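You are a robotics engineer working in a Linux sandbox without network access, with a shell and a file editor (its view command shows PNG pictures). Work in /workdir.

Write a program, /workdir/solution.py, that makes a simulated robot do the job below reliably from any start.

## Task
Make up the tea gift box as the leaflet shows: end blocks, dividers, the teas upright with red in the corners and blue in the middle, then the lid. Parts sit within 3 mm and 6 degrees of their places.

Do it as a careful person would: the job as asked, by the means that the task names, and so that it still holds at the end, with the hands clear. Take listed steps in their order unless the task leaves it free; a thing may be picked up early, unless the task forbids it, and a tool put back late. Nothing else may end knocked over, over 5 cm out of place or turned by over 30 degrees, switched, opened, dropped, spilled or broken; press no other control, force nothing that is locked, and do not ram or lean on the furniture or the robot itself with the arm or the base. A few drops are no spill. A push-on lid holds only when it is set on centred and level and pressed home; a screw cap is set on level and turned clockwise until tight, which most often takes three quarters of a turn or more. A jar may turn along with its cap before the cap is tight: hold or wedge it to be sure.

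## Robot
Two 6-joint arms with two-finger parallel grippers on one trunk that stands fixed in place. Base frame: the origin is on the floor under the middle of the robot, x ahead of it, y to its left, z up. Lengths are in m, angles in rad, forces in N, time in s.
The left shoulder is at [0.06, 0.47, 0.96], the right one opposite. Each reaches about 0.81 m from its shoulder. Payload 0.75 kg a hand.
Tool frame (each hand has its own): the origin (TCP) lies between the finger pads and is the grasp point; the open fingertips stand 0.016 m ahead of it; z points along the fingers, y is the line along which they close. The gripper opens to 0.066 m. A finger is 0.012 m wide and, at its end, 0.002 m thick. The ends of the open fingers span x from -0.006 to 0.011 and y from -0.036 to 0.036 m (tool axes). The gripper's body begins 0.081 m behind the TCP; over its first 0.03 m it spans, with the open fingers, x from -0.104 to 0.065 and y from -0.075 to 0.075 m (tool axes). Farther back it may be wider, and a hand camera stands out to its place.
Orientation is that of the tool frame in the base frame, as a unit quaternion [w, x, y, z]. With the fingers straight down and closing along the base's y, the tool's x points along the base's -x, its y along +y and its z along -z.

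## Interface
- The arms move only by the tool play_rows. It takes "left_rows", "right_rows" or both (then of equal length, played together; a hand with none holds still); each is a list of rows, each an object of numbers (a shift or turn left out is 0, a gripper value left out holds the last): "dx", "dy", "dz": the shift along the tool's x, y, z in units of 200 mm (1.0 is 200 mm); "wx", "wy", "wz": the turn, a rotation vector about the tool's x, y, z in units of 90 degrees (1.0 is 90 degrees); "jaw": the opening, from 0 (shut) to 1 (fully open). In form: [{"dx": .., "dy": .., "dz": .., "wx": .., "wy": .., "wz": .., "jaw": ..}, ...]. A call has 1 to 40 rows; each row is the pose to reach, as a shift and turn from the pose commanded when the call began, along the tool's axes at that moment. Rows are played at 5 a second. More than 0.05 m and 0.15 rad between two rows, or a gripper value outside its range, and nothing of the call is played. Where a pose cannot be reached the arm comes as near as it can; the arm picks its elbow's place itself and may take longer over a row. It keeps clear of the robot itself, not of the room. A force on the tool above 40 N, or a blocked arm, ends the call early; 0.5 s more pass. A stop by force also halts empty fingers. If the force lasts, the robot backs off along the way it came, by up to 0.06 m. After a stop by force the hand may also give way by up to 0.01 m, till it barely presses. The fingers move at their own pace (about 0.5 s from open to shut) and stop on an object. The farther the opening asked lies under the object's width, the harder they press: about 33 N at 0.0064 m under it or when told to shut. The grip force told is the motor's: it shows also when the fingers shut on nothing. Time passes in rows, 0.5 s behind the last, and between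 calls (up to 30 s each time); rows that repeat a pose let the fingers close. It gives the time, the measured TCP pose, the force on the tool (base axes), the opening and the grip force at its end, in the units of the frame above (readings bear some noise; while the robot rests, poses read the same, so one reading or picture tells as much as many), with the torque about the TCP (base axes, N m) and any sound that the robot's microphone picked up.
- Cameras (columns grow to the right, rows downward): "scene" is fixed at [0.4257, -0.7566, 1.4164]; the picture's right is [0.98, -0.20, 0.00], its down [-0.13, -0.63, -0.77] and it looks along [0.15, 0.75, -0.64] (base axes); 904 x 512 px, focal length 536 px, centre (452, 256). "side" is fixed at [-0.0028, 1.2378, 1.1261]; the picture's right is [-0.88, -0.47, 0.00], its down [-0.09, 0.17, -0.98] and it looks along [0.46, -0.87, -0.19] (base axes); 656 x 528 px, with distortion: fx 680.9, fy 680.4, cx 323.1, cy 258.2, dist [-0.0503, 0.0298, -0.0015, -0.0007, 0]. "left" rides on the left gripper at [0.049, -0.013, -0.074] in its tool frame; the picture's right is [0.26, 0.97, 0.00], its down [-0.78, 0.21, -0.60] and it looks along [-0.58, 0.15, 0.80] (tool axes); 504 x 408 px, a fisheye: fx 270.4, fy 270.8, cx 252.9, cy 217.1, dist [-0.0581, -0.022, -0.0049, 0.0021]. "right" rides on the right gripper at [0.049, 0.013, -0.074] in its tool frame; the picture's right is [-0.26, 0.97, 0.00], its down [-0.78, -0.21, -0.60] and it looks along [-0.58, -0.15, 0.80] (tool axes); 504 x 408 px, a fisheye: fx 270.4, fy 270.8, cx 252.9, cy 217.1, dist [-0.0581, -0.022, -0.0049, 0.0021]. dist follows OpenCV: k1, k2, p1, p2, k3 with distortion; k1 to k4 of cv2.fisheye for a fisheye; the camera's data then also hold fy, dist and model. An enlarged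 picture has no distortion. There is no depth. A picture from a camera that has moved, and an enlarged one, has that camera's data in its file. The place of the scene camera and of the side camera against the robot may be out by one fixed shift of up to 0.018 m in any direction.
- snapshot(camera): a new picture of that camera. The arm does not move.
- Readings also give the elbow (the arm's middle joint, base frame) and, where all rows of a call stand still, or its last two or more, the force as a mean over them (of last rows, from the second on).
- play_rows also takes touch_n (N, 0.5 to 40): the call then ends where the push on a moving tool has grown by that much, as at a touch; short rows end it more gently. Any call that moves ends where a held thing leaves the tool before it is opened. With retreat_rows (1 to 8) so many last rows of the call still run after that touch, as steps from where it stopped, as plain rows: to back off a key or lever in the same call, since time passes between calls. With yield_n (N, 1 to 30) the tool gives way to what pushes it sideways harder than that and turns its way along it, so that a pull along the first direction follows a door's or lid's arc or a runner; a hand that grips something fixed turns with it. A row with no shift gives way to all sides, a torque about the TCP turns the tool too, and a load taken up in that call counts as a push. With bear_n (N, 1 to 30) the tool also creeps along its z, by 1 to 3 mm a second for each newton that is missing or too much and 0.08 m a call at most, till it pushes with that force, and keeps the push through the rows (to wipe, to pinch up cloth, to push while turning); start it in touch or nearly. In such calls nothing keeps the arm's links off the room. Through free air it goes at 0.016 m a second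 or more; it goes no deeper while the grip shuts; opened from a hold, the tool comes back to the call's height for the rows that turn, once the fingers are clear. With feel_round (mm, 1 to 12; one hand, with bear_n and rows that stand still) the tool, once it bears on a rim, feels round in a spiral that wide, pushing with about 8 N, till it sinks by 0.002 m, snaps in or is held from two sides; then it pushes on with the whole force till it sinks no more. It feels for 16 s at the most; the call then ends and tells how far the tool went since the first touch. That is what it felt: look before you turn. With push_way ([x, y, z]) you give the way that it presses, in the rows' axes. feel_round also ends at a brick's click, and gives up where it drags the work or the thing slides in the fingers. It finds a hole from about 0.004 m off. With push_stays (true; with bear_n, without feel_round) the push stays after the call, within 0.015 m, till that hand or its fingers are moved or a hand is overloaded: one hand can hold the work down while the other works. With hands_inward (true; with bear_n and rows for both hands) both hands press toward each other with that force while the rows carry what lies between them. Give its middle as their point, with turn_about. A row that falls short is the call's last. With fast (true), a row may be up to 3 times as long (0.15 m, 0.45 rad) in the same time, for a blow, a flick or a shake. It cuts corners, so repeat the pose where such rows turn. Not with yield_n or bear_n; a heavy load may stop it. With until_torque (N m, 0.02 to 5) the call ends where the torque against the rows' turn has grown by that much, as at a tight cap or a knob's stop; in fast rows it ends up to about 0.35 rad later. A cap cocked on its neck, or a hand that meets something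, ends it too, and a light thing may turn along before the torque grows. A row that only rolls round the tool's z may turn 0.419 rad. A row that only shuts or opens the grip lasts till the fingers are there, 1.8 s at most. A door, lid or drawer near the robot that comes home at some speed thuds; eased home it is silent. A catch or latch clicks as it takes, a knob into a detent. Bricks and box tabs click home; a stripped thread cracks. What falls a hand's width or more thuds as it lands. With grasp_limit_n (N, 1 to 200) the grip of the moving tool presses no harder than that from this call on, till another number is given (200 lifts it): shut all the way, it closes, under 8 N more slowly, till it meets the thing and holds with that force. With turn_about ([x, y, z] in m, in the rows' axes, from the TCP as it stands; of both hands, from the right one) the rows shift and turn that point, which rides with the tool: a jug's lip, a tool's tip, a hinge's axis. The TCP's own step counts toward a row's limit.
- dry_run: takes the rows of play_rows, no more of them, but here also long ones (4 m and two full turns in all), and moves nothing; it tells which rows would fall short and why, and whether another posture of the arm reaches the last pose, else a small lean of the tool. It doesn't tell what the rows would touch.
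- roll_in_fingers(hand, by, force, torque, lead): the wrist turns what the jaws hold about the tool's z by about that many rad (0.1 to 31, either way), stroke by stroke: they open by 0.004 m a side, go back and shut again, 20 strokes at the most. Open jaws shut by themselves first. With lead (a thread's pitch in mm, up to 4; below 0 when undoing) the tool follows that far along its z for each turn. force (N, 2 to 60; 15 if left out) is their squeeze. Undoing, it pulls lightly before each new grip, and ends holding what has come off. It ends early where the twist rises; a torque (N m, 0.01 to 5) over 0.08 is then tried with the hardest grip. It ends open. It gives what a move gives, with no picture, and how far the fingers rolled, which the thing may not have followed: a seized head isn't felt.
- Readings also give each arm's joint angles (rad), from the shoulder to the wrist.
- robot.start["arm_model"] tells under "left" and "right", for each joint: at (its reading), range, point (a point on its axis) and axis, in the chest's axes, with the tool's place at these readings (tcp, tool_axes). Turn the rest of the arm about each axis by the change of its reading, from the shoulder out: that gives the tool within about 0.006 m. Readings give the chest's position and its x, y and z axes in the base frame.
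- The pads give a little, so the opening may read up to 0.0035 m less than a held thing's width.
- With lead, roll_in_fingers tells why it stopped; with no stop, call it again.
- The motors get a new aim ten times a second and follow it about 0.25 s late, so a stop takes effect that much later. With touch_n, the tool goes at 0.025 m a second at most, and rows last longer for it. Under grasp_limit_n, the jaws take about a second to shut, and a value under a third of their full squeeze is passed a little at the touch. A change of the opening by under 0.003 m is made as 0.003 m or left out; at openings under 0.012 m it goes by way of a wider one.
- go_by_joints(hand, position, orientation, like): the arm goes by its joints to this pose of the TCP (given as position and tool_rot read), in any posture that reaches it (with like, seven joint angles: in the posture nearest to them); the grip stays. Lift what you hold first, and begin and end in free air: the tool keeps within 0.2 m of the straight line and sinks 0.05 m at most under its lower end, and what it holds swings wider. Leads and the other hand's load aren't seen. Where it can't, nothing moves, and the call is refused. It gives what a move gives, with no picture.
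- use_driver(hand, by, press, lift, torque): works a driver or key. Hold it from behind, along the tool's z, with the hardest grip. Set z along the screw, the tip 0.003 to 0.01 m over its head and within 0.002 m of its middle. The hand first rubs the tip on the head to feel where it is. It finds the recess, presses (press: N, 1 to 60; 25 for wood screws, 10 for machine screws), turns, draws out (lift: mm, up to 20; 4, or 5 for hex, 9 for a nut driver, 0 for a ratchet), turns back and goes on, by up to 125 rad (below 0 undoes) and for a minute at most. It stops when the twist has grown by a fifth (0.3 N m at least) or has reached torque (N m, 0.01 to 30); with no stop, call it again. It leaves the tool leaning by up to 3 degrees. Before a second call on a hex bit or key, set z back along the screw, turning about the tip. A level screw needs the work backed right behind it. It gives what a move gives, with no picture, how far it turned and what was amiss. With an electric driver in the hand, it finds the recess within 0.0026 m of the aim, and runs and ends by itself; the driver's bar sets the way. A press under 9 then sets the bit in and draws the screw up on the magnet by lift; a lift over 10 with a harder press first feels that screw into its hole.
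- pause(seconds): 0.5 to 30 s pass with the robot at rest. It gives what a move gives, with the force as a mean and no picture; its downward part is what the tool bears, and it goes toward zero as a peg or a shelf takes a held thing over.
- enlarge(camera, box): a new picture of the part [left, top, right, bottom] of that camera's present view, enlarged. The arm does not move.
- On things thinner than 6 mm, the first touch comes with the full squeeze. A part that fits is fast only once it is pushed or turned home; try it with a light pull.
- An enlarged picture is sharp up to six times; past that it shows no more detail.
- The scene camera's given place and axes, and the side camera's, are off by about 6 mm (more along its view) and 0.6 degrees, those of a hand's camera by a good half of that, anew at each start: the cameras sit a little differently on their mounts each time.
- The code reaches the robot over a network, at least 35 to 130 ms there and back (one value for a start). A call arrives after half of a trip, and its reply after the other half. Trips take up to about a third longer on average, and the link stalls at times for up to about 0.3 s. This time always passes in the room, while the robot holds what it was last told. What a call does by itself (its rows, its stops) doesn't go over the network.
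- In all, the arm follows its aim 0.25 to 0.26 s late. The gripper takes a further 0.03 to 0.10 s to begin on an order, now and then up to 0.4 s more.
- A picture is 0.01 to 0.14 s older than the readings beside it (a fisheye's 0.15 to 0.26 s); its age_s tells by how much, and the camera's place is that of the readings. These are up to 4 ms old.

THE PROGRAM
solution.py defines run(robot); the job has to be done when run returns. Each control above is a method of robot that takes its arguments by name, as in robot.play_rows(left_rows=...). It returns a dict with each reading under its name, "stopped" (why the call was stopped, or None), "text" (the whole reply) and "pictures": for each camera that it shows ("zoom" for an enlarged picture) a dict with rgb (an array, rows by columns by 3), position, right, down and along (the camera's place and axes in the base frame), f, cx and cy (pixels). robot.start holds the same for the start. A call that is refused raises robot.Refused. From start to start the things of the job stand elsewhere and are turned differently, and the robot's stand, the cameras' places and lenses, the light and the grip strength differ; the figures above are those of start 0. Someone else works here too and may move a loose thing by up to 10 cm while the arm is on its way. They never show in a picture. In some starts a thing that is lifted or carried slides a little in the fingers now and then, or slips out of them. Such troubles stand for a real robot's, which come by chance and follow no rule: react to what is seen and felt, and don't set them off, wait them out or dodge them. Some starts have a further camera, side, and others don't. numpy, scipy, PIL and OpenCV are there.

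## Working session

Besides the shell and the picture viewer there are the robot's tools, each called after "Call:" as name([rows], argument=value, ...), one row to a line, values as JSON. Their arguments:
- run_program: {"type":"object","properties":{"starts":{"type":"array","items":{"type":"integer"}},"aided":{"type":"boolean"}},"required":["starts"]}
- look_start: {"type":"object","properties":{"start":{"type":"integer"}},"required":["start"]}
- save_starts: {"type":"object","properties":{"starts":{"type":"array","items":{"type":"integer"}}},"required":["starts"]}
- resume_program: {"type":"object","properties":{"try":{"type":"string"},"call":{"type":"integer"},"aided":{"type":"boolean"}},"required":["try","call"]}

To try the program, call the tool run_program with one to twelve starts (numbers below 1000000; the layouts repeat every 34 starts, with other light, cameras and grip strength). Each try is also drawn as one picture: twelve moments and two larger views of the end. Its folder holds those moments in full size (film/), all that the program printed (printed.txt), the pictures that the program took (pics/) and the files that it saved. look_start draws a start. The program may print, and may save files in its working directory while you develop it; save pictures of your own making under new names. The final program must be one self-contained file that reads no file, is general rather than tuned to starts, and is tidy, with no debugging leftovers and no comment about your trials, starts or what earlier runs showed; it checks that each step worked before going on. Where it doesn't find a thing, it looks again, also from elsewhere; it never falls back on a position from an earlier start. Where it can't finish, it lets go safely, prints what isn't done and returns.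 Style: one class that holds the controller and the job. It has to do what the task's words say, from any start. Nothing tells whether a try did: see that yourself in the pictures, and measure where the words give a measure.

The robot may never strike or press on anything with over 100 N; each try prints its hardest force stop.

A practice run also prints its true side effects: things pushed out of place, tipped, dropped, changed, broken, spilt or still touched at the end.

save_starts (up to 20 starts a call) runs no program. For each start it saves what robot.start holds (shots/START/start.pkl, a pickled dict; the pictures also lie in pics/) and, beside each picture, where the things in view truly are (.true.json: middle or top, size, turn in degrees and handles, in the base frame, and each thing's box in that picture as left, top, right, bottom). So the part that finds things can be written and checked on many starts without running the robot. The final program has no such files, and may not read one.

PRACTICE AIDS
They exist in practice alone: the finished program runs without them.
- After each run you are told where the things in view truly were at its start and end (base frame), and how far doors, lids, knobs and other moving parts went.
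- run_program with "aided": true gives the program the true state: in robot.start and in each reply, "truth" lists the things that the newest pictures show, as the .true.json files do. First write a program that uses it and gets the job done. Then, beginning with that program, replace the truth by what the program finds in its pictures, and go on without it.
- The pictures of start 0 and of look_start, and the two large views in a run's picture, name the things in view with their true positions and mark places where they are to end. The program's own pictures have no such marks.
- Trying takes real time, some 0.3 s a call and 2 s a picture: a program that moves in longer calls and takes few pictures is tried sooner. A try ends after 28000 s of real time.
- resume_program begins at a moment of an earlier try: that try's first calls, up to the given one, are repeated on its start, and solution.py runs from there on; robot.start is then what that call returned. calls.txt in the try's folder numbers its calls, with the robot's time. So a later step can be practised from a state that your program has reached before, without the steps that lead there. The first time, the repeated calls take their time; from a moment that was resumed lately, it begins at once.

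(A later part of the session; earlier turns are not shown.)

```bash
cd /workdir; cat lg.sh; cat ov.sh; cat t_a.py; cat tail_dev.py; ls runs/033_start104 | head -20; wc -l runs/033_start104/log.txt
```

```text
#!/bin/bash
# lg.sh RUN from to [m]: compact log between two call numbers
awk -v a=$2 -v b=$3 '{n=substr($1,2)+0} n>=a && n<=b' runs/$1/log.txt | ( [ "$4" = m ] && cat || grep -v " move " ) | sed -E 's/ t=[0-9]+ +/ /; s/\([0-9.]+,[0-9.]+,[0-9]+\)//g; s/ +/ /g; s/\[ /[/g; s/([0-9]\.[0-9])[0-9]/\1/g; s/in hand/H/; s/seat/S/' | cut -c1-${W:-200}
#!/bin/bash
# ov.sh RUNNO : one line per move, only what went wrong in full
for d in $(ls -d runs/$1_start* | sort -t t -k3 -n); do echo "== ${d#runs/} $(tail -1 $d/log.txt | cut -d' ' -f1,2) $(grep -c DONE $d/log.txt) done $(tail -1 $d/printed.txt | cut -c1-60)"
grep "MOVE\|GATE\|SETB\|SINK\|SNUG\|DRAG \|STOPPED\|NOTE" $d/log.txt | sed -E 's/ +/ /g; s/ t=[0-9]+//; s/ calls [0-9]+//; s/GATE [a-z]+/G/; s/SINK [a-z]+/S/; s/ cost.*tilt ([0-9]+).*/ t\1/; s/DRAG .*/DRAG/; s/MOVE ([a-z]{3})[a-z]* ([lr])[a-z]* place /M \1 \2/; s/BLOCKED/X/; s/STOPPED.*/STOP/; s/SETBACK (the )?/!/; s/ where it should be//; s/stopped in row.*left the tool.*/SLIP/' | awk '/ M |DRAG|SNUG/{if(s!="")fl(); s=$0; bad=0; next} {if($NF!="ok")bad=1; $1=""; s=s " |" $0} function fl(){ if(bad){printf "\n  %s\n", s} else {split(s,a," "); printf " %s", (a[2]=="M"? (a[4]~/None/?"stage-":"") a[3] : a[2])} } END{fl(); print ""}' | grep -v '^$' | cut -c1-260
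done
from dev import *
run=sys.argv[1]; ims=[]; S=float(os.environ.get('S',0.7))
for n in sys.argv[2:]:
    job,d=load(f'runs/{run}/st/look{int(n):04d}.pkl')
    held=[job.move.thing] if job.move else []
    if d['arm']=='scene':
        arm=job.eye; view=view_of(d['picture'],arm.gains)
        job.follow(arm,view,[job.box]+[t for t in job.filled if t]+held,0,job.things)
    else:
        arm=[a for a in job.arms if a.name==d['arm']][0]; view=job.enter(arm,d['picture'])
        job.follow(arm,view,held+[job.box]+[t for t in job.filled if t],3)
    im=bgr(d['picture']); raw=im.copy(); im=wire(job,arm,view,im)
    if d['arm']=='scene' and not os.environ.get('FULL'): raw,im=raw[:504,170:734].copy(),im[:504,170:734]
    cv2.putText(raw,n,(5,20),0,.7,(0,0,255),2)
    o=np.vstack([raw[:504],im[:504]]) if not os.environ.get('ONE') else im[:504]
    ims.append(cv2.resize(o,None,fx=S,fy=S,interpolation=cv2.INTER_AREA))
h=max(i.shape[0] for i in ims)
cv2.imwrite('v/a.png',np.hstack([np.pad(i,((0,h-i.shape[0]),(0,0),(0,0))) for i in ims]))


CFG = @CFG@


class Dev(TeaBoxJob):
    def say(s, *a):
        print(f"#{s.robot.n} t={s.reply['time']:.0f}", *a, file=open('log.txt', 'a'))

    def photograph(s, arm):
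        p = super().photograph(arm)
        s.truth = s.robot.log[-1].get('truth')
        dump(s, f'look{s.robot.n:04d}', picture=p, arm=arm.name)
        return p

    def overview(s, point, radius):
        v = super().overview(point, radius)
        dump(s, f'look{s.robot.n:04d}', picture=s.robot.last['pictures']['zoom'], arm='scene')
        s.robot.notes = ['E:']
        return v

    def check(s, arm, view, thing):
        s.fits = []
        r = super().check(arm, view, thing)
        f = s.fits[-1] if s.fits else None
        if f or r is not None:
          s.robot.notes.append(f"{thing.kind[:3]}{ {True: '', False: '!NO', None: '?'}[r]}" + (f"({f.support:.2f},{f.cover:.1f},{f.share:.0f}){'*' * (len(s.fits) - 1)}" if f else ''))
        s.fits = []
        return r

    def fit_thing(s, *a, **k):
        f = super().fit_thing(*a, **k)
        getattr(s, 'fits', []).append(f)
        return f

    def follow(s, arm, *a, **k):
        if s.robot.notes:
            s.say('   eye', ' '.join(s.robot.notes), s.held_text(arm))
        s.robot.notes = []
        r = super().follow(arm, *a, **k)
        s.say('   look', arm.name[0], ' '.join(s.robot.notes), s.held_text(arm))
        s.robot.notes = []
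        return r

    def held_text(s, arm):
        for t in s.things:
            if t.parent is arm.hand:
                seat = getattr(s, 'seat', None)
                base = s.where(s.box) @ s.seat_of(t.kind, seat) if seat is not None else np.eye(4)
                return f'| in hand {untwist(inv(s.grasp @ PINCH) @ inv(t.pose) @ PINCH) / U6}' + (f' seat {untwist(inv(base) @ s.where(t)) / U6}' if seat is not None else '')
        return ''

    def play(s, arm, path, learn=0.35, opening=None):
        free = learn
        q0, lag = arm.q.copy(), arm.lag.copy()
        try:
            super().play(arm, path, learn, opening)
        finally:
            s.robot.moves.append(dict(n=s.robot.n, arm=arm.name, q0=q0, path=path, q=arm.q.copy(), cmd=arm_joints(arm.command), lag=lag, free=free))
            off = arm_pose(arm.q)[0] @ PINCH
            off = (off[:3, 3] - (arm_pose(path[-1])[0] @ PINCH)[:3, 3]) / MM
            s.say('   move', arm.name[0], len(path), f'L{learn}', 'miss', off, 'F', s.reply[arm.name + '_ft_force'], s.reply.get('sound') or '')

    def set_jaws(s, arm, opening, **k):
        super().set_jaws(arm, opening, **k)
        s.say('   jaws', arm.name[0], f'{opening * 1e3:.0f} -> {arm.opening * 1e3:.1f}', s.reply[arm.name + '_grip_force'])

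    def carry_out(s, m):
        if m.cost < 1e3:
            s.say('MOVE', m.thing.kind, m.arm.name, 'place', m.place, f'cost {m.cost:.1f} tilt {math.acos(-m.grasp[2, 2]) / DEG:.0f}', s.where(m.thing)[:2, 3])
            s.grasp, s.seat = m.grasp, m.target if m.place is not None else None
        super().carry_out(m)

    def deliver(s):
        m = s.move
        if m.tries: s.say('NOTE again', m.tries)
        super().deliver()
        s.say('DONE', m.thing.kind, untwist(inv(m.target) @ m.thing.pose) / U6)

    def recover(s):
        import sys
        s.say('SETBACK', sys.exc_info()[1])
        super().recover()

    def survey(s, arm, aims):
        s.say('SURVEY' if s.bench is None else 'NOTE survey', arm.name, len(aims), [t.kind for t in s.things if t.lost] if s.bench is not None else '')
        super().survey(arm, aims)

    def view_box(s, arm, *a):
        r = super().view_box(arm, *a)
        s.say('VIEW', ' | '.join(f'{t.kind[:3]} {np.round(untwist(inv(turned_like(PLACES[i][1], t.pose, t.form.repeats)) @ t.pose) / U6, 1)}' for i, t in enumerate(s.filled) if t))
        if s.truth:
            tr = s.truth['things'] if isinstance(s.truth, dict) else s.truth
            box = [t for t in tr if t['name'] == 'tea gift box']
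            if box:
                B = flat(*box[0]['centre'][:2], box[0]['yaw'] * DEG, .74)
                B = turned_like(B, s.box.pose, 2)
                out = []
                for t in tr:
                    p = apply(inv(B), t['centre']) / MM
                    if np.abs(p[:2]).max() < 90 and t is not box[0]:
                        out.append(f"{t['name'][:6]} {np.round(p, 1)} y{wrap(t['yaw'] - yaw_of(B) / DEG, 90):.0f} t{t['tilt']}")
                s.say('TRUE', ' | '.join(out))
        return r

    def true_up(s, *a):
        s.say('NOTE true up')
        super().true_up(*a)

    def pass_gate(s, arm, thing, gate, *a):
        n = s.robot.n
        r = super().pass_gate(arm, thing, gate, *a)
        s.say('GATE', thing.kind, f'{gate.level * 1e3:.0f}', 'ok' if r else 'BLOCKED', f'calls {s.robot.n - n}')
        return r

    def sink(s, arm, thing, seat, height):
        r = super().sink(arm, thing, seat, height)
        s.say('SINK', thing.kind, f'{height * 1e3:.0f}', 'ok' if r else 'BLOCKED')
        return r

    def trim(s, arm, thing, target, height):
        n, a = s.robot.n, (s.in_box(thing) - target)[:2, 3] / MM
        super().trim(arm, thing, target, height)
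        s.say('TRIM', thing.kind, s.robot.n - n, a, (s.in_box(thing) - target)[:3, 3] / MM)

    def fit_lid(s, *a):
        r = super().fit_lid(*a)
        s.say('GATE lid', 'ok' if r else 'BLOCKED')
        return r

    def snug(s, index):
        s.say('SNUG', index)
        super().snug(index)

    def drag(s, site):
        s.say('DRAG', s.box.pose[:2, 3], yaw_of(s.box.pose) / DEG, '->', site[:2, 3], yaw_of(site) / DEG)
        super().drag(site)
        s.say('DRAGGED', untwist(inv(site) @ s.box.pose) / U6)

    def side_evidence(s, arm, view, thing):
        e = super().side_evidence(arm, view, thing)
        s.say('SIDE', thing.kind, thing.pose[:2, 3], f'{yaw_of(thing.pose) / DEG:.0f} evidence {e:.1f}')
        return e

    def step(s):
        dump(s, f'step{s.robot.n:04d}')
        s.say('STEP', sum(t is not None for t in s.filled))
        super().step()


def run(robot):
    spy = Spy(robot)
    spy.moves, spy.notes = [], []
    if CFG.get('resume'):
        d = pickle.load(open('/workdir/runs/' + CFG['resume'], 'rb'))
        job = Dev.__new__(Dev)
        vars(job).update(d['state'])
        job.robot, spy.n = spy, d['n']
        job.robot.start = robot.start
        for t in job.things:
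            t.form = FULL_RACK if t.kind == 'rack' and len(t.form.solids) > 1 else SHAPES[t.kind]
    else:
        job = Dev(spy)
    try:
        job.do_job()
    except Exception:
        traceback.print_exc(file=__import__('sys').stdout)
    finally:
        dump(job, 'end')
        pickle.dump(dict(log=spy.log, moves=spy.moves), open('log.pkl', 'wb'))
calls.txt
film
film.png
log.pkl
log.txt
pics
printed.txt
solution.py
st
969 runs/033_start104/log.txt
```

```bash
cd /workdir; cat src/30_vision*
```

```text
# ---------------------------------------------------------------- seeing shapes in a picture
# An item is a pair: a shape and its pose in the camera's frame.

BENCH_TINT = np.array([1.08, 1.0, 0.78])    # pictures are balanced so that the bench has this colour


def ramp(value, low, high):
    return np.clip((value - low) / (high - low), 0, 1)


def colour_maps(rgb):
    """How much each pixel looks like each colour of the parts, from 0 to 1; NONE is the bench."""
    r, g, b = cv2.split(cv2.GaussianBlur(rgb, (0, 0), 0.8))
    total = r + g + b + 40
    warm = (r - b) / (r + b + 30)
    yellowish = (g - b) / (g + b + 30)
    reddish = (r - g) / (r + g + 30)
    maps = np.zeros((HAND + 1,) + r.shape, np.float32)
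    maps[GREEN] = ramp(-reddish, 0.02, 0.08) * ramp(yellowish, -0.04, -0.01)
    maps[RED] = ramp((r - 2 * g + b) / total, 0.04, 0.12) * ramp(reddish, 0.06, 0.13)
    maps[YELLOW] = ramp(yellowish, 0.18, 0.3) * ramp(reddish, 0.25, 0.17)
    maps[BLUE] = ramp(-yellowish, 0.025, 0.08) * ramp(-warm, 0.07, 0.14)
    plain = 1 - maps[GREEN:BLUE + 1].max(0)
    maps[DARK] = ramp(total, 420, 300) * ramp(warm, 0.11, 0.05) * plain
    maps[WHITE] = ramp(total, 280, 400) * ramp(warm, 0.13, 0.07) * plain
    maps[WOOD] = ramp(warm, 0.17, 0.27) * ramp(reddish, 0.03, 0.08) * (1 - maps[RED])
    maps[NONE] = plain * (1 - maps[DARK])
    return maps


def camera_pose(picture):
    u, _, vt = np.linalg.svd(np.column_stack([picture['right'], picture['down'], picture['along']]))
    return pose(u @ vt, picture['position'])


def view_of(picture, gains):
    """glare is where the red of a picture is at its limit, burnt where all three colours are."""
    raw = picture['rgb'].astype(np.float32)
    rgb = raw * np.float32(gains)
    return Bag(f=picture['f'], centre=np.array([picture['cx'], picture['cy']]) - 0.5,
               size=np.array(rgb.shape[1::-1]), maps=colour_maps(rgb),
               glare=ramp(raw[..., 0], 235, 250), burnt=ramp(cv2.blur(raw.min(2), (3, 3)), 236, 248),
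               levels=cv2.GaussianBlur(np.sqrt(rgb + 10), (0, 0), 0.6))


def white_balance(pictures):
    """Gains that give the bench, which is the commonest warm colour in the pictures, its own tint."""
    pixels = np.vstack([picture['rgb'][::4, ::4].reshape(-1, 3) for picture in pictures]).astype(float)
    pixels = pixels[(pixels.max(1) < 235) & (pixels[:, 1] > 70) & (pixels[:, 0] > 1.1 * pixels[:, 2])]
    return BENCH_TINT / np.median(pixels / pixels[:, 1:2], axis=0)


def project(view, points):
    return points[..., :2] / np.maximum(points[..., 2:], 0.005) * view.f + view.centre


def rays(view, pixels):
    return np.concatenate([(pixels - view.centre) / view.f, np.ones_like(pixels[..., :1])], -1)


def inside(view, pixels, margin=0):
    return ((pixels >= margin) & (pixels <= view.size - 1 - margin)).all(-1)


def lookup(image, pixels):
    """The image's values at pixels (an array of any shape by 2), interpolated."""
    count = pixels.size // 2
    grid = np.zeros((-(-max(count, 1) // 256) * 256, 2), np.float32)
    grid[:count] = pixels.reshape(-1, 2)
    values = cv2.remap(image, grid.reshape(-1, 256, 2), None, cv2.INTER_LINEAR)
    return values.reshape(len(grid), -1)[:count].reshape(pixels.shape[:-1] + image.shape[2:])


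def cast(items, directions):
    """What rays from the camera meet first: its depth, the item's number and its colour."""
    depth = np.full(len(directions), np.inf)
    owner, colour = np.full(len(directions), -1), np.full(len(directions), NONE)
    units = directions / np.linalg.norm(directions, axis=1, keepdims=True)
    for index, (form, T) in enumerate(items):
        middle = apply(T, form.middle)
        outside = middle @ middle - form.radius ** 2
        near = np.flatnonzero(units @ middle > math.sqrt(outside)) if outside > 0 else np.arange(len(units))
        if not len(near):
            continue
        normals = form.planes[:, :3] @ T[:3, :3].T
        along = (normals @ directions[near].T).astype(np.float32)
        along[along == 0] = 1e-9
        reach = (normals @ T[:3, 3] - form.planes[:, 3]).astype(np.float32)[:, None] / along
        enter = np.maximum.reduceat(np.where(along < 0, reach, 0), form.starts)
        leave = np.minimum.reduceat(np.where(along > 0, reach, np.inf), form.starts)
        enter[enter >= leave] = np.inf
        first = enter.min(0)
        wins = first < depth[near]
        hit = near[wins]
        depth[hit], owner[hit], colour[hit] = first[wins], index, form.colours[enter.argmin(0)[wins]]
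    return depth, owner, colour


def edge_points(form, eye, step):
    """Points along a shape's edges as seen from eye, their tangents and their edges' numbers."""
    edges, distance = [form.edges], math.hypot(eye[0], eye[1])
    for radius, low, high in form.drums:
        if distance > radius:
            for angle in math.atan2(eye[1], eye[0]) + np.array([-1, 1]) * math.acos(radius / distance):
                edges.append([[(radius * math.cos(angle), radius * math.sin(angle), z) for z in (low, high)]])
    edges = np.concatenate(edges)
    spans = edges[:, 1] - edges[:, 0]
    lengths = np.linalg.norm(spans, axis=1)
    counts = np.round(lengths / step).astype(int)
    number = np.repeat(np.arange(len(edges)), counts)
    fraction = (np.arange(len(number)) - np.repeat(np.cumsum(counts) - counts, counts) + 0.5) / counts[number]
    points = [edges[number, 0] + spans[number] * fraction[:, None]]
    tangents, numbers = [spans[number] / lengths[number, None]], [number]
    for radius, low, high in form.drums:
        ring = circle(1.0, max(16, int(2 * math.pi * radius / step)))
        for j, z in enumerate(np.unique([low, high])):
            points.append(np.c_[ring * radius, np.full(len(ring), z)])
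            tangents.append(np.c_[-ring[:, 1], ring[:, 0], np.zeros(len(ring))])
            numbers.append(len(edges) + 4 * j + np.arange(len(ring)) * 4 // len(ring))
    return np.vstack(points), np.vstack(tangents), np.concatenate(numbers)


def visible_edges(view, item, others):
    """The points of an item's edges that the camera should see, and the colours on both sides of them."""
    form, T = item
    eye = inv(T)[:3, 3]
    step = min(5 * max(np.linalg.norm(eye - form.middle), 0.06) / view.f, max(form.radius / 20, 3 * MM))
    points, tangents, edge = edge_points(form, eye, step)
    points = apply(T, points)
    pixels = project(view, points)
    along = project(view, points + tangents @ T[:3, :3].T * 1e-4) - pixels
    length = np.linalg.norm(along, axis=1)
    keep = (points[:, 2] > 0.02) & inside(view, pixels, 5) & (length * points[:, 2] > 0.25e-4 * view.f)
    points, pixels, edge = points[keep], pixels[keep], edge[keep]
    normal = along[keep, ::-1] * (1, -1) / length[keep, None]
    probes = rays(view, np.vstack([pixels + offset * normal for offset in (0, -2.5, 2.5)]))
    depth, owner, colour = (found.reshape(3, -1) for found in cast([item] + others, probes))
    screened = (owner[1:] > 0) & (depth[1:] < points[:, 2] - 4 * MM)
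    keep = (depth[0] > points[:, 2] - 0.4 * MM) & ~screened.any(0) & (colour != HAND).all(0)
    x, y, w = (points[keep, 0] / points[keep, 2], points[keep, 1] / points[keep, 2], 1 / points[keep, 2])
    u, v = normal[keep].T
    rates = view.f * np.column_stack([u * w, v * w, -(u * x + v * y) * w, -u * x * y - v * (1 + y * y),
                                      u * (1 + x * x) + v * x * y, v * x - u * y])
    return Bag(edge=edge[keep], pixel=pixels[keep], normal=normal[keep], colours=colour[1:, keep].T,
               scale=view.f * w, rates=rates @ adjoint(T), outline=(owner[1, keep] == 0) != (owner[2, keep] == 0),
               share=keep.sum() * step / form.radius)


def edge_candidates(view, samples, reach):
    """For each sample the likeliest edges across it: their offsets in pixels and their merits."""
    offsets = np.arange(-reach - 3, reach + 4)
    line = samples.pixel[:, None] + offsets[None, :, None] * samples.normal[:, None]
    aside = (samples.normal[:, ::-1] * (1.5, -1.5))[:, None]
    profile = sum(lookup(view.levels, line + k * aside) for k in (-1, 0, 1)) / 3
    step = profile[:, 2:] - profile[:, :-2]
    grey = step.mean(2)
    strength = np.sqrt(grey ** 2 + 2 * ((step - grey[..., None]) ** 2).sum(2))
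    left, peak, right = strength[:, 1:-3], strength[:, 2:-2], strength[:, 3:-1]
    exact = offsets[3:-3] + 0.5 * (left - right) / np.minimum(left - 2 * peak + right, -1e-6)
    merit = peak ** 2 / (peak ** 2 + 0.35 ** 2) * ((peak > left) & (peak >= right) & (peak > 0.12))
    merit *= inside(view, line[:, 3:-3], 3)
    likeness = np.zeros(line.shape[:2], np.float32)
    for colour in np.unique(samples.colours[samples.colours != NONE]):
        sign = (samples.colours[:, 1] == colour).astype(int) - (samples.colours[:, 0] == colour)
        rows = np.flatnonzero(sign)
        likeness[rows] += sign[rows, None] * lookup(view.maps[colour], line[rows])
    merit *= np.clip(0.5 + 0.7 * (likeness[:, 5:-1] - likeness[:, 1:-5]), 0.1, 1)
    best = np.argsort(-merit, axis=1)[:, :3 + reach // 5]
    merit = np.take_along_axis(merit, best, 1)
    return np.where(merit > 0, np.take_along_axis(exact, best, 1), 0).astype(np.float32), merit


def search_edges(view, samples, rates, rng):
    """The step, in units of its spread, that lays most samples on edges; rates take it to pixels."""
    reach = int(np.clip(2.7 * np.percentile(np.linalg.norm(rates, axis=1), 97), 4, 48))
    offsets, merit = edge_candidates(view, samples, reach)
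    apart = (np.arange(-reach - 1, reach + 2, dtype=np.float32) - offsets[..., None]) ** 2
    rows = np.arange(len(rates)) * (2 * reach + 3) + reach + 1
    trials, blur = np.vstack([np.zeros(6), rng.normal(size=(600, 6))]), max(reach / 7, 1.5)
    while True:
        table = (merit[..., None] * np.exp(apart / (-2 * blur ** 2))).max(1)
        table[:, [0, -1]] = 0
        moved = np.rint(trials @ rates.T).clip(-reach - 1, reach + 1).astype(int)
        score = 120 * table.ravel()[rows + moved].mean(1) - 0.5 * (trials ** 2).sum(1)
        elite = trials[np.argsort(-score)[:40]]
        if blur < 1.1:
            return elite[0]
        local = np.linalg.cholesky(np.linalg.inv(rates.T @ rates / len(rates) * 3 / blur ** 2 + 2 * np.eye(6)))
        a, b, c = elite[rng.integers(40, size=(3, 300))]
        trials = np.vstack([elite, a + (b - c) * rng.uniform(0, 0.7, (300, 1)) + rng.normal(size=(300, 6)) @ local.T])
        blur *= 0.75


def colour_cover(view, item, others, samples):
    """The share of the item's visible surface that has the colour it should have."""
    low, high = samples.pixel.min(0), samples.pixel.max(0)
    pixels = np.dstack(np.meshgrid(*np.linspace(low, high, 22).T)).reshape(-1, 2)
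    _, owner, colour = cast([item] + others, rays(view, pixels))
    agrees = []
    for each in np.unique(colour[owner == 0]):
        if each in (WHITE, WOOD):
            likeness = 1 - np.maximum(view.maps[GREEN], view.maps[BLUE])
        else:
            printed = 1.8 if each in (RED, BLUE) else 1.0
            likeness = np.maximum(printed * view.maps[each], 0.5 * (view.glare if each == YELLOW else view.burnt))
        agrees.append(lookup(likeness, pixels[(owner == 0) & (colour == each)]))
    return float(np.concatenate(agrees).mean()) if agrees else 0.0


def match(view, item, others, spread, rng):
    """Fits an item to the picture, within a spread (the covariance of its twist) of where it is.

    Gives its pose, the information and the pull of the edges on its twist there, and the share of
    its edges and colour that the picture bears out; None if too little of it is in view.
    """
    form, start = item
    values, vectors = np.linalg.eigh(spread)
    root, z = vectors * np.sqrt(np.maximum(values, 1e-14)), np.zeros(6)
    for blur in (None, 2.2, 1.3, 1.0):
        T = start @ twist(root @ z)
        samples = visible_edges(view, (form, T), others)
        if len(samples.edge) < 14:
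            return None
        rates = samples.rates @ root
        if blur is None:
            z = search_edges(view, samples, rates, rng)
            continue
        offsets, merit = edge_candidates(view, samples, int(2 + 2 * blur))
        step = np.zeros(6)
        for _ in range(4):
            near = merit * np.exp(-0.5 * ((offsets - (rates @ step)[:, None]) / blur) ** 2)
            total = near.sum(1)
            wanted, sure = (near * offsets).sum(1) / (total + 1e-9), total / (total + 0.1)
            bias = 0.25 ** 2 + (0.12 * MM * samples.scale) ** 2
            weight = sure / ((0.6 * blur) ** 2 + np.bincount(samples.edge, sure)[samples.edge] * bias)
            step = np.linalg.solve(rates.T @ (rates * weight[:, None]) + np.eye(6), rates.T @ (weight * wanted) - z)
        z = z + step
    borne, plain = np.minimum(total / 0.25, 1), samples.outline | (samples.colours[:, 0] != samples.colours[:, 1])
    legible = 1 - 0.95 * lookup(view.burnt, samples.pixel) * (1 - borne)
    return Bag(pose=T, information=samples.rates.T @ (samples.rates * weight[:, None]),
               pull=samples.rates.T @ (weight * wanted), samples=samples, borne=borne,
               share=samples.share * legible.mean(),
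               support=float(np.average(borne, weights=(0.4 + 1.6 * plain) * legible)),
               cover=colour_cover(view, (form, T), others, samples))


def bench_grid(step, z=0.0):
    x, y = np.meshgrid(np.arange(0.16, 0.96, step), np.arange(-0.8, 0.72, step), indexing='ij')
    return np.dstack([x, y, np.full(x.shape, z)])


def outline_hits(view, camera, form, others, count):
    """Poses on the bench at which the picture, laid flat at the shape's top, shows its outline."""
    step = (2.5 if form.radius < 0.1 else 4) * MM
    grid = bench_grid(step, form.top)
    points = apply(inv(camera), grid)
    seen = inside(view, project(view, points), 3) & (points[..., 2] > 0.03)
    if seen.sum() < 100:
        return []
    rows, columns = np.flatnonzero(seen.any(1)), np.flatnonzero(seen.any(0))
    crop = np.s_[rows[0]:rows[-1] + 1, columns[0]:columns[-1] + 1]
    grid, points, seen = grid[crop], points[crop], seen[crop]
    seen[seen] = cast(others, points[seen] / points[seen][:, 2:])[0] > points[seen][:, 2]
    seen = cv2.erode(seen.astype(np.float32), np.ones((3, 3)))
    pixels = project(view, points)
    levels = lookup(view.levels, pixels)
    gx, gy = (cv2.Sobel(levels, -1, dx, 1 - dx) * seen[..., None] for dx in (0, 1))
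    energy, *field = (cv2.GaussianBlur(part.sum(2), (0, 0), 0.9)
                      for part in (gx * gx + gy * gy, gy * gy - gx * gx, -2 * gx * gy))
    field = [part / (energy + 12) for part in field]
    colour = cv2.GaussianBlur(lookup(view.maps[form.colours[0]], pixels) * seen, (0, 0), 1.0)
    outline, tangents, _ = edge_points(form, np.zeros(3), step / 2)
    level = (np.abs(outline[:, 2] - form.top) < 1e-4) & (np.abs(tangents[:, 2]) < 0.1)
    outline, angles = outline[level], np.arctan2(tangents[level, 1], tangents[level, 0])
    half = int(np.linalg.norm(outline, axis=1).max() / step) + 2
    turns = max(1, round(2 * math.pi / max(form.repeats, 2) / (2.0 * step / form.radius)))
    best, best_yaw = np.zeros(seen.shape, np.float32), np.zeros(seen.shape)
    for yaw in np.arange(turns) * 2 * math.pi / max(form.repeats, 2) / turns:
        def mean_along(image, values):
            kernel = np.zeros((2 * half + 1,) * 2, np.float32)
            np.add.at(kernel, tuple(np.rint(outline @ rot_z(yaw).T / step + half).astype(int).T[:2]), values)
            return cv2.filter2D(image, -1, kernel / len(outline), borderType=cv2.BORDER_CONSTANT)

        edges = mean_along(field[0], np.cos(2 * (angles + yaw))) + mean_along(field[1], np.sin(2 * (angles + yaw)))
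        score = np.maximum(edges, 0) * (0.1 + np.minimum(mean_along(colour, 1.0), 0.5))
        best_yaw[score > best] = yaw
        best = np.maximum(best, score)
    peaks = np.argwhere((best == cv2.dilate(best, np.ones((9, 9)))) & (best > 0.03))
    peaks = peaks[np.argsort(-best[tuple(peaks.T)])[:count]]
    return [flat(*grid[i, j, :2], best_yaw[i, j]) for i, j in peaks]
```

```bash
cd /workdir; W=230 ./lg.sh 033_start104 628 720 | head -90; ls runs/033_start104/st | grep -E "look0(6[4-9]|7[0-2])" | tr '\n' ' '
```

```text
#630 eye E: | H [-1.6 0.2 -0.6 0.3 -0.3 0.1] S [-3.0 -0.8 11.2 -0.1 0.5 0.0]
#630 look r yel box lon cro | H [-1.5 0.1 -0.5 0.3 -0.1 0.1] S [-1.6 -0.3 10.9 -0.2 0.2 0.2]
#634 eye E: | H [-1.5 0.1 -0.5 0.3 -0.1 0.1] S [-1.1 0.3 0.3 0.0 -0.1 -0.1]
#634 look r yel box? lon yel cro | H [-1.5 0.1 -0.6 0.3 0.0 0.1] S [-0.1 0.4 0.4 0.2 -0.7 -0.0]
#634 SINK yellow 5 ok
#635 TRIM yellow 1 [-1.2 -0.1] [-0. -0.2 0.8]
#636 jaws r 48 -> 47.6 0.1
#642 eye E: 
#642 look r box blo blo lon lon cro cro yel yel yel yel 
#642 VIEW blo [-0.6 -0.4 0.7 0.1 -0.1 0.1] | blo [-0.4 -0.3 1.3 -0. 0.5 0.1] | lon [0.3 0.5 0.3 0.2 0. 0.4] | lon [0.4 0.1 0.4 0.1 0. 0.4] | cro [0.5 -0.7 1.1 0.2 -0.4 0. ] | cro [-0.8 -0.9 0.9 -0.2 -0.5 -0.2] | yel [0.3 -0. 0.9 0
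#642 DONE yellow [-1.5 -0.2 0.3 0.2 0.4 0. ]
#642 STEP 10
#642 MOVE blue right place None cost 17.4 tilt 45 [0.7 -0.3 ]
#645 look r blu 
#648 look r blu 
#650 jaws r 0 -> 44.7 9.6
#651 jaws r 62 -> 61.9 0.0
#651 SETBACK the fingers did not shut on the blue
#651 STEP 10
#651 MOVE blue right place None cost 17.5 tilt 45 [0.7 -0.3 ]
#655 look r blu 
#658 look r blu 
#664 jaws r 0 -> 44.5 8.9
#665 jaws r 62 -> 62.4 0.0
#665 SETBACK the fingers did not shut on the blue
#665 STEP 10
#665 MOVE blue right place None cost 18.3 tilt 51 [0.7 -0.3 ]
#669 look r blu 
#672 look r blu 
#676 jaws r 0 -> 43.7 8.3
#679 look r blu | H [-2.4 -0.1 -0.2 -0. 0.3 -0.1]
#680 STOPPED stopped in row 29 (right hand): the held thing left the tool; the commanded pose is now the measured one
#681 SETBACK stopped in row 29 (right hand): the held thing left the tool; the commanded pose is now the measured one
#684 jaws r 66 -> 65.5 0.0
#684 STEP 10
#684 NOTE survey left 1 ['blue']
#689 look l box rac blo lid lon lon cro cro blo yel yel yel yel red red 
#689 NOTE survey left 4 ['blue']
#702 look l box rac blo lon lon cro cro blo yel yel yel yel red red red red 
#702 look l box lon blo yel yel red 
#702 look l lid 
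#702 look l rac lid box blo lon lon cro cro yel yel 
#702 NOTE survey right 5 ['blue']
#718 look r box blo lon lon cro cro blo rac yel yel red lid yel yel 
#718 look r box blo lon lon cro cro blo red rac? red yel lid yel yel yel red 
#718 look r red 
#718 look r red red 
#718 look r red red red red 
#718 NOTE survey left 4 ['blue']
look0641.pkl look0642.pkl look0645.pkl look0648.pkl look0655.pkl look0658.pkl look0669.pkl look0672.pkl look0679.pkl look0688.pkl look0692.pkl look0695.pkl look0698.pkl look0701.pkl look0705.pkl look0708.pkl look0711.pkl look0714.pkl look0717.pkl look0721.pkl look0724.pkl look0727.pkl 
```

```bash
cd /workdir; awk '{n=substr($1,2)+0} n>=719 && n<=830' runs/033_start104/log.txt | grep -v " move " | grep -n "blu\|SETB\|STEP" | cut -c1-330 | head -30; ls runs/033_start104/st | grep -E "look0(7[6-9]|8[0-2])" | tr '\n' ' '; S=0.55 python t_a.py 033_start104 648 672 679
```

```text
5:#731 t=870 NOTE survey right 5 ['blue']
11:#747 t=892 NOTE survey left 4 ['blue']
16:#760 t=910 NOTE survey right 5 ['blue']
22:#780 t=940    eye E: box(0.97,0.9,10) blo(0.99,0.9,6) blo(0.96,0.7,7) yel(0.99,1.0,4) yel(1.00,1.0,4) yel(0.99,1.0,5) yel(0.99,1.0,5) blu!NO(0.62,0.0,5)* 
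23:#780 t=940    look l box(0.86,0.9,6) blo(0.90,0.9,7) blo(0.93,0.9,7) yel(0.98,1.0,5) yel(0.99,1.0,4) yel(0.96,1.0,5) yel(1.00,1.0,4) blu(0.94,0.0,5) red(0.99,1.6,10) 
24:#780 t=940 VIEW blo [-0.6 -0.2  0.6  0.  -0.1  0.2] | blo [-0.3 -0.5  0.8  0.   0.2 -0. ] | lon [ 0.7  0.4  0.1  0.2 -0.   0.4] | lon [1.  0.1 0.4 0.1 0.  0.4] | cro [ 0.4 -1.   0.9  0.5 -0.4 -0. ] | cro [-0.5 -1.7  0.8 -0.6 -0.4  0.1] | yel [ 0.3 -0.3  0.5  0.2 -0.1  0. ] | yel [-2.5 -0.5  0.6  0.   0.4  0. ] | yel [-1.  -0.
look0763.pkl look0766.pkl look0769.pkl look0772.pkl look0775.pkl look0779.pkl look0780.pkl look0784.pkl look0787.pkl look0792.pkl look0795.pkl look0796.pkl look0799.pkl look0800.pkl look0804.pkl look0805.pkl look0808.pkl look0809.pkl look0816.pkl look0817.pkl look0820.pkl look0821.pkl look0827.pkl look0828.pkl 
```

View /workdir/v/a.png

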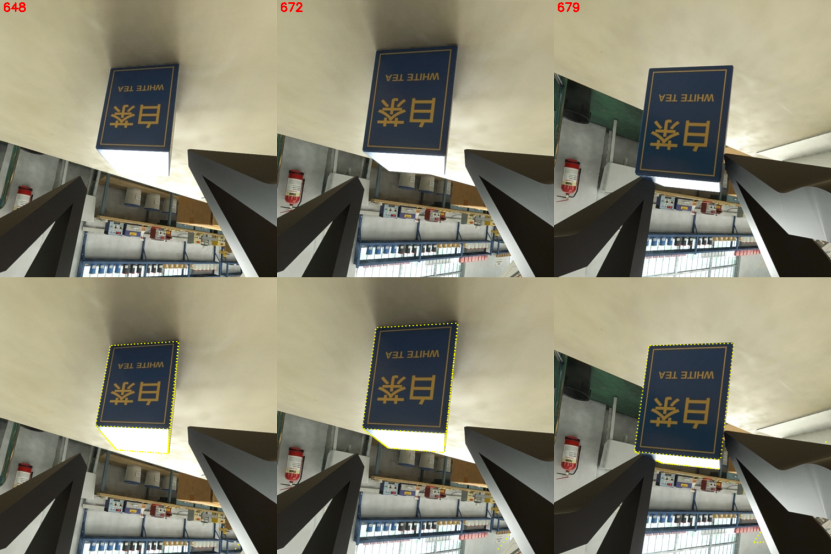

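```bash
cd /workdir; W=210 ./lg.sh 033_start108 340 400 m | head -70; ls runs/033_start108/st | grep -E "look0(3[5-9])" | tr '\n' ' '
```

```text
#341 eye E: box lon? cro | H [0.2 -0.2 -0.8 -0.0 -0.2 -0.0] S [0.5 0.4 14.1 0.1 -0.0 0.0]
#341 look l cro box?** lon lon blo blo? lid? | H [0.2 -0.2 -0.9 -0.0 -0.5 -0.0] S [0.2 0.5 14.6 0.1 0.2 0.1]
#342 move l 4 L0 miss [-0.0 0.7 0.0] F [-3.7, 3.9, 7.1] 
#345 eye E: box lon cro | H [0.3 -0.2 -0.9 -0.0 -1.0 -0.0] S [-0.0 0.4 0.1 0.1 0.7 0.1]
#345 look l cro box** lon lon blo | H [0.2 -0.2 -0.8 -0.1 -0.6 -0.0] S [-0.1 0.1 0.0 0.2 0.4 0.0]
#345 SINK cross 5 ok
#346 move l 1 L0.6 miss [0.3 -1.4 2.1] F [14.7, -19.0, -7.0] 
#347 move l 1 L0.6 miss [-0.2 -0.6 0.9] F [14.9, -18.2, -6.2] 
#347 TRIM cross 2 [-1.2 0.4] [-0.7 0.0 1.9]
#348 jaws l 16 -> 15.8 0.0
#349 move l 2 L0.3 miss [-0.2 1.0 -0.6] F [0.5, -0.5, -7.4] 
#350 move l 2 L0.3 miss [0.0 0.2 -0.4] F [0.3, -0.3, -8.1] 
#351 move l 6 L0.2 miss [0.5 0.8 -0.0] F [15.0, -14.8, -3.3] 
#354 eye E: box blo lon? cro? 
#354 look l box blo blo lon lon cro 
#354 VIEW blo [-0.8 1.2 0.8 0.2 -0.2 0.1] | blo [1.9 0.1 1. -0.2 -0. 0.1] | lon [1.3 -0.3 0.7 -0.2 0.4 -0.2] | lon [1.3 -0.2 0.4 -0.3 0.2 -0.2] | cro [-0.1 -0.9 0.6 0.6 -1. 0.3]
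#354 DONE cross [-0.1 -0.9 0.6 0.6 -1. 0.2]
#354 STEP 5
#354 MOVE cross left place 5 cost 3.4 tilt 28 [0.3 0.2]
#355 move l 21 L0.2 miss [0.0 0.4 -1.0] F [0.7, -1.0, 3.1] 
#357 look l cro rac 
#358 move l 1 L0.7 miss [0.0 -0.7 -1.0] F [-7.1, 8.3, 3.3] 
#360 look l cro rac 
#361 move l 1 L0.6 miss [0.9 0.1 0.3] F [-7.2, 7.3, 4.2] 
#362 jaws l 0 -> 1.7 32.7
#363 move l 3 L0.3 miss [1.4 -2. 0.3] F [0.6, -0.3, -7.2] 
#365 look l cro rac | H [0.6 -0.3 -0.5 -0.0 -0.4 0.0] S [-164.3 198.3 76.4 2.7 5.2 106.9]
#366 move l 18 L0.2 miss [-1.3 0.1 -3.4 ] F [-12.7, 18.3, 1.1] 
#369 eye E: box cro | H [0.6 -0.3 -0.4 -0.0 -0.3 0.0] S [-0.5 0.3 72.7 0.4 0.0 0.2]
#369 look l box cro lon blo | H [0.7 -0.3 -0.2 -0.1 -0.2 0.0] S [-1.0 0.1 72.5 0.5 0.1 0.1]
#370 move l 1 L0.3 miss [-0.9 0.9 -1.6 ] F [1.8, -2.7, 5.4] 
#373 eye E: box lon? cro | H [0.7 -0.3 -0.2 -0.1 -0.2 0.0] S [-0.6 1.2 45.0 0.2 -0. 0.1]
#373 look l cro box lon lon blo cro | H [0.7 -0.2 -0.1 -0.1 -0.2 0.0] S [-1.0 1.0 44.9 0.3 0.0 -0.0]
#374 move l 1 L0.3 miss [-1.0 -0.9 -0.3] F [0.4, -0.4, -7.5] 
#375 move l 1 L0.6 miss [0.0 0.9 -1.0] F [1.6, -2.9, 5.3] 
#376 move l 1 L0 miss [-0.7 3.8 -4.0] F [-10.3, 14.1, 4.1] 
#379 eye E: box lon? cro? | H [0.7 -0.2 -0.1 -0.1 -0.2 0.0] S [-0.8 3.9 24.6 0.7 0.3 0.7]
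#379 look l cro box?** lon lon blo cro blo | H [0.5 -0.2 -0.2 -0.0 -0.6 0.0] S [-0.5 3.7 24.1 0.9 0.7 0.7]
#379 GATE cross 40 ok calls 10
#380 move l 4 L0 miss [2.3 1.3 5.2] F [-2.1, 1.6, 10.0] 
#383 eye E: box lon? | H [0.5 -0.2 -0.2 -0.0 -0.6 0.0] S [2.6 1.1 17.2 0.2 -0.3 0.4]
#383 look l cro box?** lon lon blo cro blo | H [0.5 -0.2 -0.1 -0.0 -0.8 0.0] S [1.1 2.4 16.9 0.5 -0.5 1.2]
#384 move l 4 L0 miss [3.8 -1.4 15.2 ] F [-11.1, 14.6, 18.4] 
#387 eye E: box lon? | H [0.5 -0.2 -0.1 -0.0 -0.8 0.0] S [4.9 -1.1 15.7 0.0 -0.9 0.4]
#387 look l cro box? lon* lon blo cro blo | H [0.2 -0.3 -0.0 -0.0 -1.7 0. ] S [2.2 -0.8 15.7 0.1 -0.0 2.5]
#387 SINK cross 5 BLOCKED
#387 SETBACK the cross does not go in
#389 STEP 5
#389 NOTE again 1
#390 move l 3 L0.3 miss [-1.7 2. 0.2] F [1.1, -1.9, -8.6] 
#391 move l 3 L0.2 miss [-0.6 -0.2 2.2 ] F [14.9, -21.1, -3.9] 
#394 eye E: box cro | H [0.2 -0.3 0.0 -0. -1.9 0.0] S [-0.6 0.2 78.7 -0.2 0.6 2.3]
#394 look l box cro lon* blo | H [0.5 -0.2 -0.1 -0.1 -3.2 0.0] S [-0.5 0.8 78.8 -0.4 2.0 1.8]
#395 move l 2 L0.3 miss [-0.5 1.6 -1.0] F [1.6, -2.8, 5.2] 
#398 eye E: box lon? cro | H [0.5 -0.2 0.0 -0.1 -3.1 0.0] S [-0.5 1.2 45.8 0.3 -0.2 0.4]
#398 look l cro box lon lon blo cro | H [0.6 -0.2 0.2 -0.1 -3.1 0.0] S [0.3 1.7 45.3 0.4 -0.4 0.7]
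#399 move l 1 L0.3 miss [0.2 -0.0 -0.6 ] F [0.2, 0.4, -7.0] 
#400 move l 1 L0.6 miss [0.6 -0.4 0.0] F [1.6, -3.2, 4.6] 
look0353.pkl look0354.pkl look0357.pkl look0360.pkl look0365.pkl look0368.pkl look0369.pkl look0372.pkl look0373.pkl look0378.pkl look0379.pkl look0382.pkl look0383.pkl look0386.pkl look0387.pkl look0393.pkl look0394.pkl look0397.pkl look0398.pkl 
```

```bash
cd /workdir; S=0.7 python t_a.py 033_start108 379 382 383; W=170 ./lg.sh 033_start108 400 480 m | grep -v "eye\|STEP\|NOTE" | head -60
```

```text
#400 move l 1 L0.6 miss [0.6 -0.4 0.0] F [1.6, -3.2, 4.6] 
#401 move l 1 L0 miss [1.0 -0.2 -0.5] F [2.6, -2.8, 3.5] 
#404 look l cro box** lon lon blo cro | H [0.6 -0.1 0.0 -0.2 -3.2 0.0] S [1.3 0.1 28.6 -0.0 0.2 0.0]
#404 GATE cross 40 ok calls 10
#405 move l 4 L0 miss [2.2 -0.1 3.0] F [-1.8, 3.3, 8.0] 
#408 look l cro box** lon lon blo cro | H [0.5 -0.2 0.0 -0.2 -3.4 0.0] S [2.4 0.4 17.1 -0.0 0.0 0.4]
#409 move l 5 L0 miss [5.0 -2.4 15.0] F [-7.4, 10.3, 16.3] 
#412 look l cro box? lon lon blo cro blo | H [0.2 -0.2 0.2 -0.1 -8.4 -0.0] S [2.8 -0.5 15.1 0.1 3.5 1.3]
#412 SINK cross 5 BLOCKED
#412 SETBACK the cross does not go in
#415 move l 3 L0.3 miss [1. -0.1 -2.6] F [1.8, -0.6, -8.6] 
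#416 move l 4 L0.2 miss [0.3 -1.8 3.0] F [13.4, -20.5, -3.7] 
#419 look l box cro lon* blo | H [0.5 -0.1 0.7 -0.1 -8.0 -0.0] S [3.2 -0.7 79.5 -0.0 -0.5 3.7]
#420 move l 2 L0.3 miss [-0.5 -1.5 -1.5 ] F [0.6, -2.2, 4.4] 
#423 look l cro box lon lon blo cro | H [0.4 -0.1 0.8 -0.1 -7.6 -0.0] S [-0.3 -1.7 45.5 0.1 -0.2 -0.6]
#424 move l 1 L0.3 miss [-1.1 1.3 -1.1] F [1.7, -0.9, -7.9] 
#425 move l 1 L0.6 miss [0.4 -0.9 2.1] F [-1.3, 0.7, 3.9] 
#426 move l 1 L0.3 miss [-0.8 0.0 -0.4] F [3.0, -3.5, -7.7] 
#427 move l 1 L0.6 miss [0.1 0.5 -0.5 ] F [-0.1, -3.7, 4.6] 
#428 move l 1 L0 miss [0.8 2.7 -1.7] F [-2.0, 2.4, 4.4] 
#431 look l cro box lon lon blo cro | H [0.7 -0.1 1.0 -0.3 -6.5 -0.1] S [2.2 3.3 28.0 0.3 -0.7 0.2]
#431 GATE cross 40 ok calls 12
#432 move l 4 L0 miss [3.3 2.2 3.8 ] F [-7.3, 11.2, 9.2] 
#435 look l cro box? lon lon blo cro* blo | H [0.7 -0.2 0.8 -0.0 -6.5 -0.0] S [4.0 1.2 17.4 0.1 -0.8 1.6]
#436 move l 5 L0 miss [6.1 -3.2 16.5] F [0.1, -2.1, 16.3] 
#439 look l cro box? lon* lon blo cro* blo | H [1.0 -0.2 0.9 0.1 -5.1 0.0] S [4.6 -0.9 17.4 -0.6 -2.9 0.7]
#439 SINK cross 5 BLOCKED
#439 SETBACK the cross does not go in
#442 move l 3 L0.3 miss [1.1 -0.0 0.9] F [1.0, -1.3, -8.2] 
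#443 move l 3 L0.2 miss [-1.3 1.3 -3.9] F [-11.5, 17.6, 0.9] 
#446 look l box cro lon* blo | H [0.5 -0.2 0.9 -0.0 -8.3 0.0] S [-1.3 3.7 71.3 0.1 3.1 1.5 ]
#447 move l 1 L0.3 miss [-0.0 0.2 -0.6] F [1.1, -2.8, 4.6] 
#450 look l cro box lon lon blo cro | H [0.4 -0.1 0.9 -0.1 -8.2 0.0] S [1.1 1.1 45.9 0.1 0.1 2.1]
#451 move l 1 L0.6 miss [-0.3 -0.6 1.9] F [10.3, -17.5, -7.2] 
#452 move l 1 L0.3 miss [1.7 -0.2 2.8 ] F [6.9, -11.8, -8.9] 
#453 move l 1 L0.6 miss [0.1 -0.5 -0.2] F [2.0, -2.0, 5.0] 
#454 move l 1 L0.3 miss [-0.9 1.1 -2.2] F [1.0, 0.6, -7.9] 
#455 move l 1 L0.6 miss [0.0 -0.7 0.5] F [-4.0, 5.4, 3.2] 
#456 move l 1 L0.3 miss [-0.2 0.2 0.7] F [9.2, -14.1, -6.1] 
#457 move l 1 L0.6 miss [-0.2 0.0 -0.0] F [1.5, -3.2, 4.4] 
#458 move l 1 L0 miss [0.9 0.1 0.0] F [1.4, -3.6, 5.2] 
#461 look l cro box lon lon blo cro | H [0.5 -0.1 0.9 -0.1 -8.5 0.0] S [1.6 0.8 29.9 0.5 0.4 1.1]
#461 GATE cross 40 ok calls 15
#462 move l 4 L0 miss [2.7 -1.4 2.9] F [2.8, -5.7, 8.7] 
#465 look l cro box lon lon blo cro | H [0.2 -0.1 0.9 -0.0 -9.1 -0.0] S [3.2 -0.6 17.5 0.1 0.0 0.1 ]
#466 move l 5 L0 miss [5.6 -4.4 17.0] F [1.0, -1.6, 14.5] 
#469 look l cro box lon* lon blo cro | H [0.0 -0.1 0.9 -0.0 -12.5 -0.0] S [3.2 -2.0 16.5 -0.5 1.7 -0.0]
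#469 SINK cross 5 BLOCKED
#469 SETBACK the cross does not go in
#472 move l 3 L0.3 miss [-2.2 0.5 -1.2] F [1.0, -0.8, -8.4] 
#473 move l 18 L0.2 miss [1.3 -0.9 -0.3] F [8.4, -14.4, -3.7] 
#474 move l 24 L0 miss [2.5 -1.1 5.6] F [0.2, 2.0, 9.3] 
#475 move l 4 L0.3 miss [-0. -0.6 -2.4] F [0.4, 0.2, -8.2] 
#477 look l cro box lon | H [0.7 -0.1 1.6 -0.1 -3.8 -0. ] S [-188.3 -39.0 76.8 2.4 2.8 -63.4]
#478 move l 18 L0.2 miss [-0.7 1.9 -1.5] F [-10.9, 15.9, 0.7] 
```

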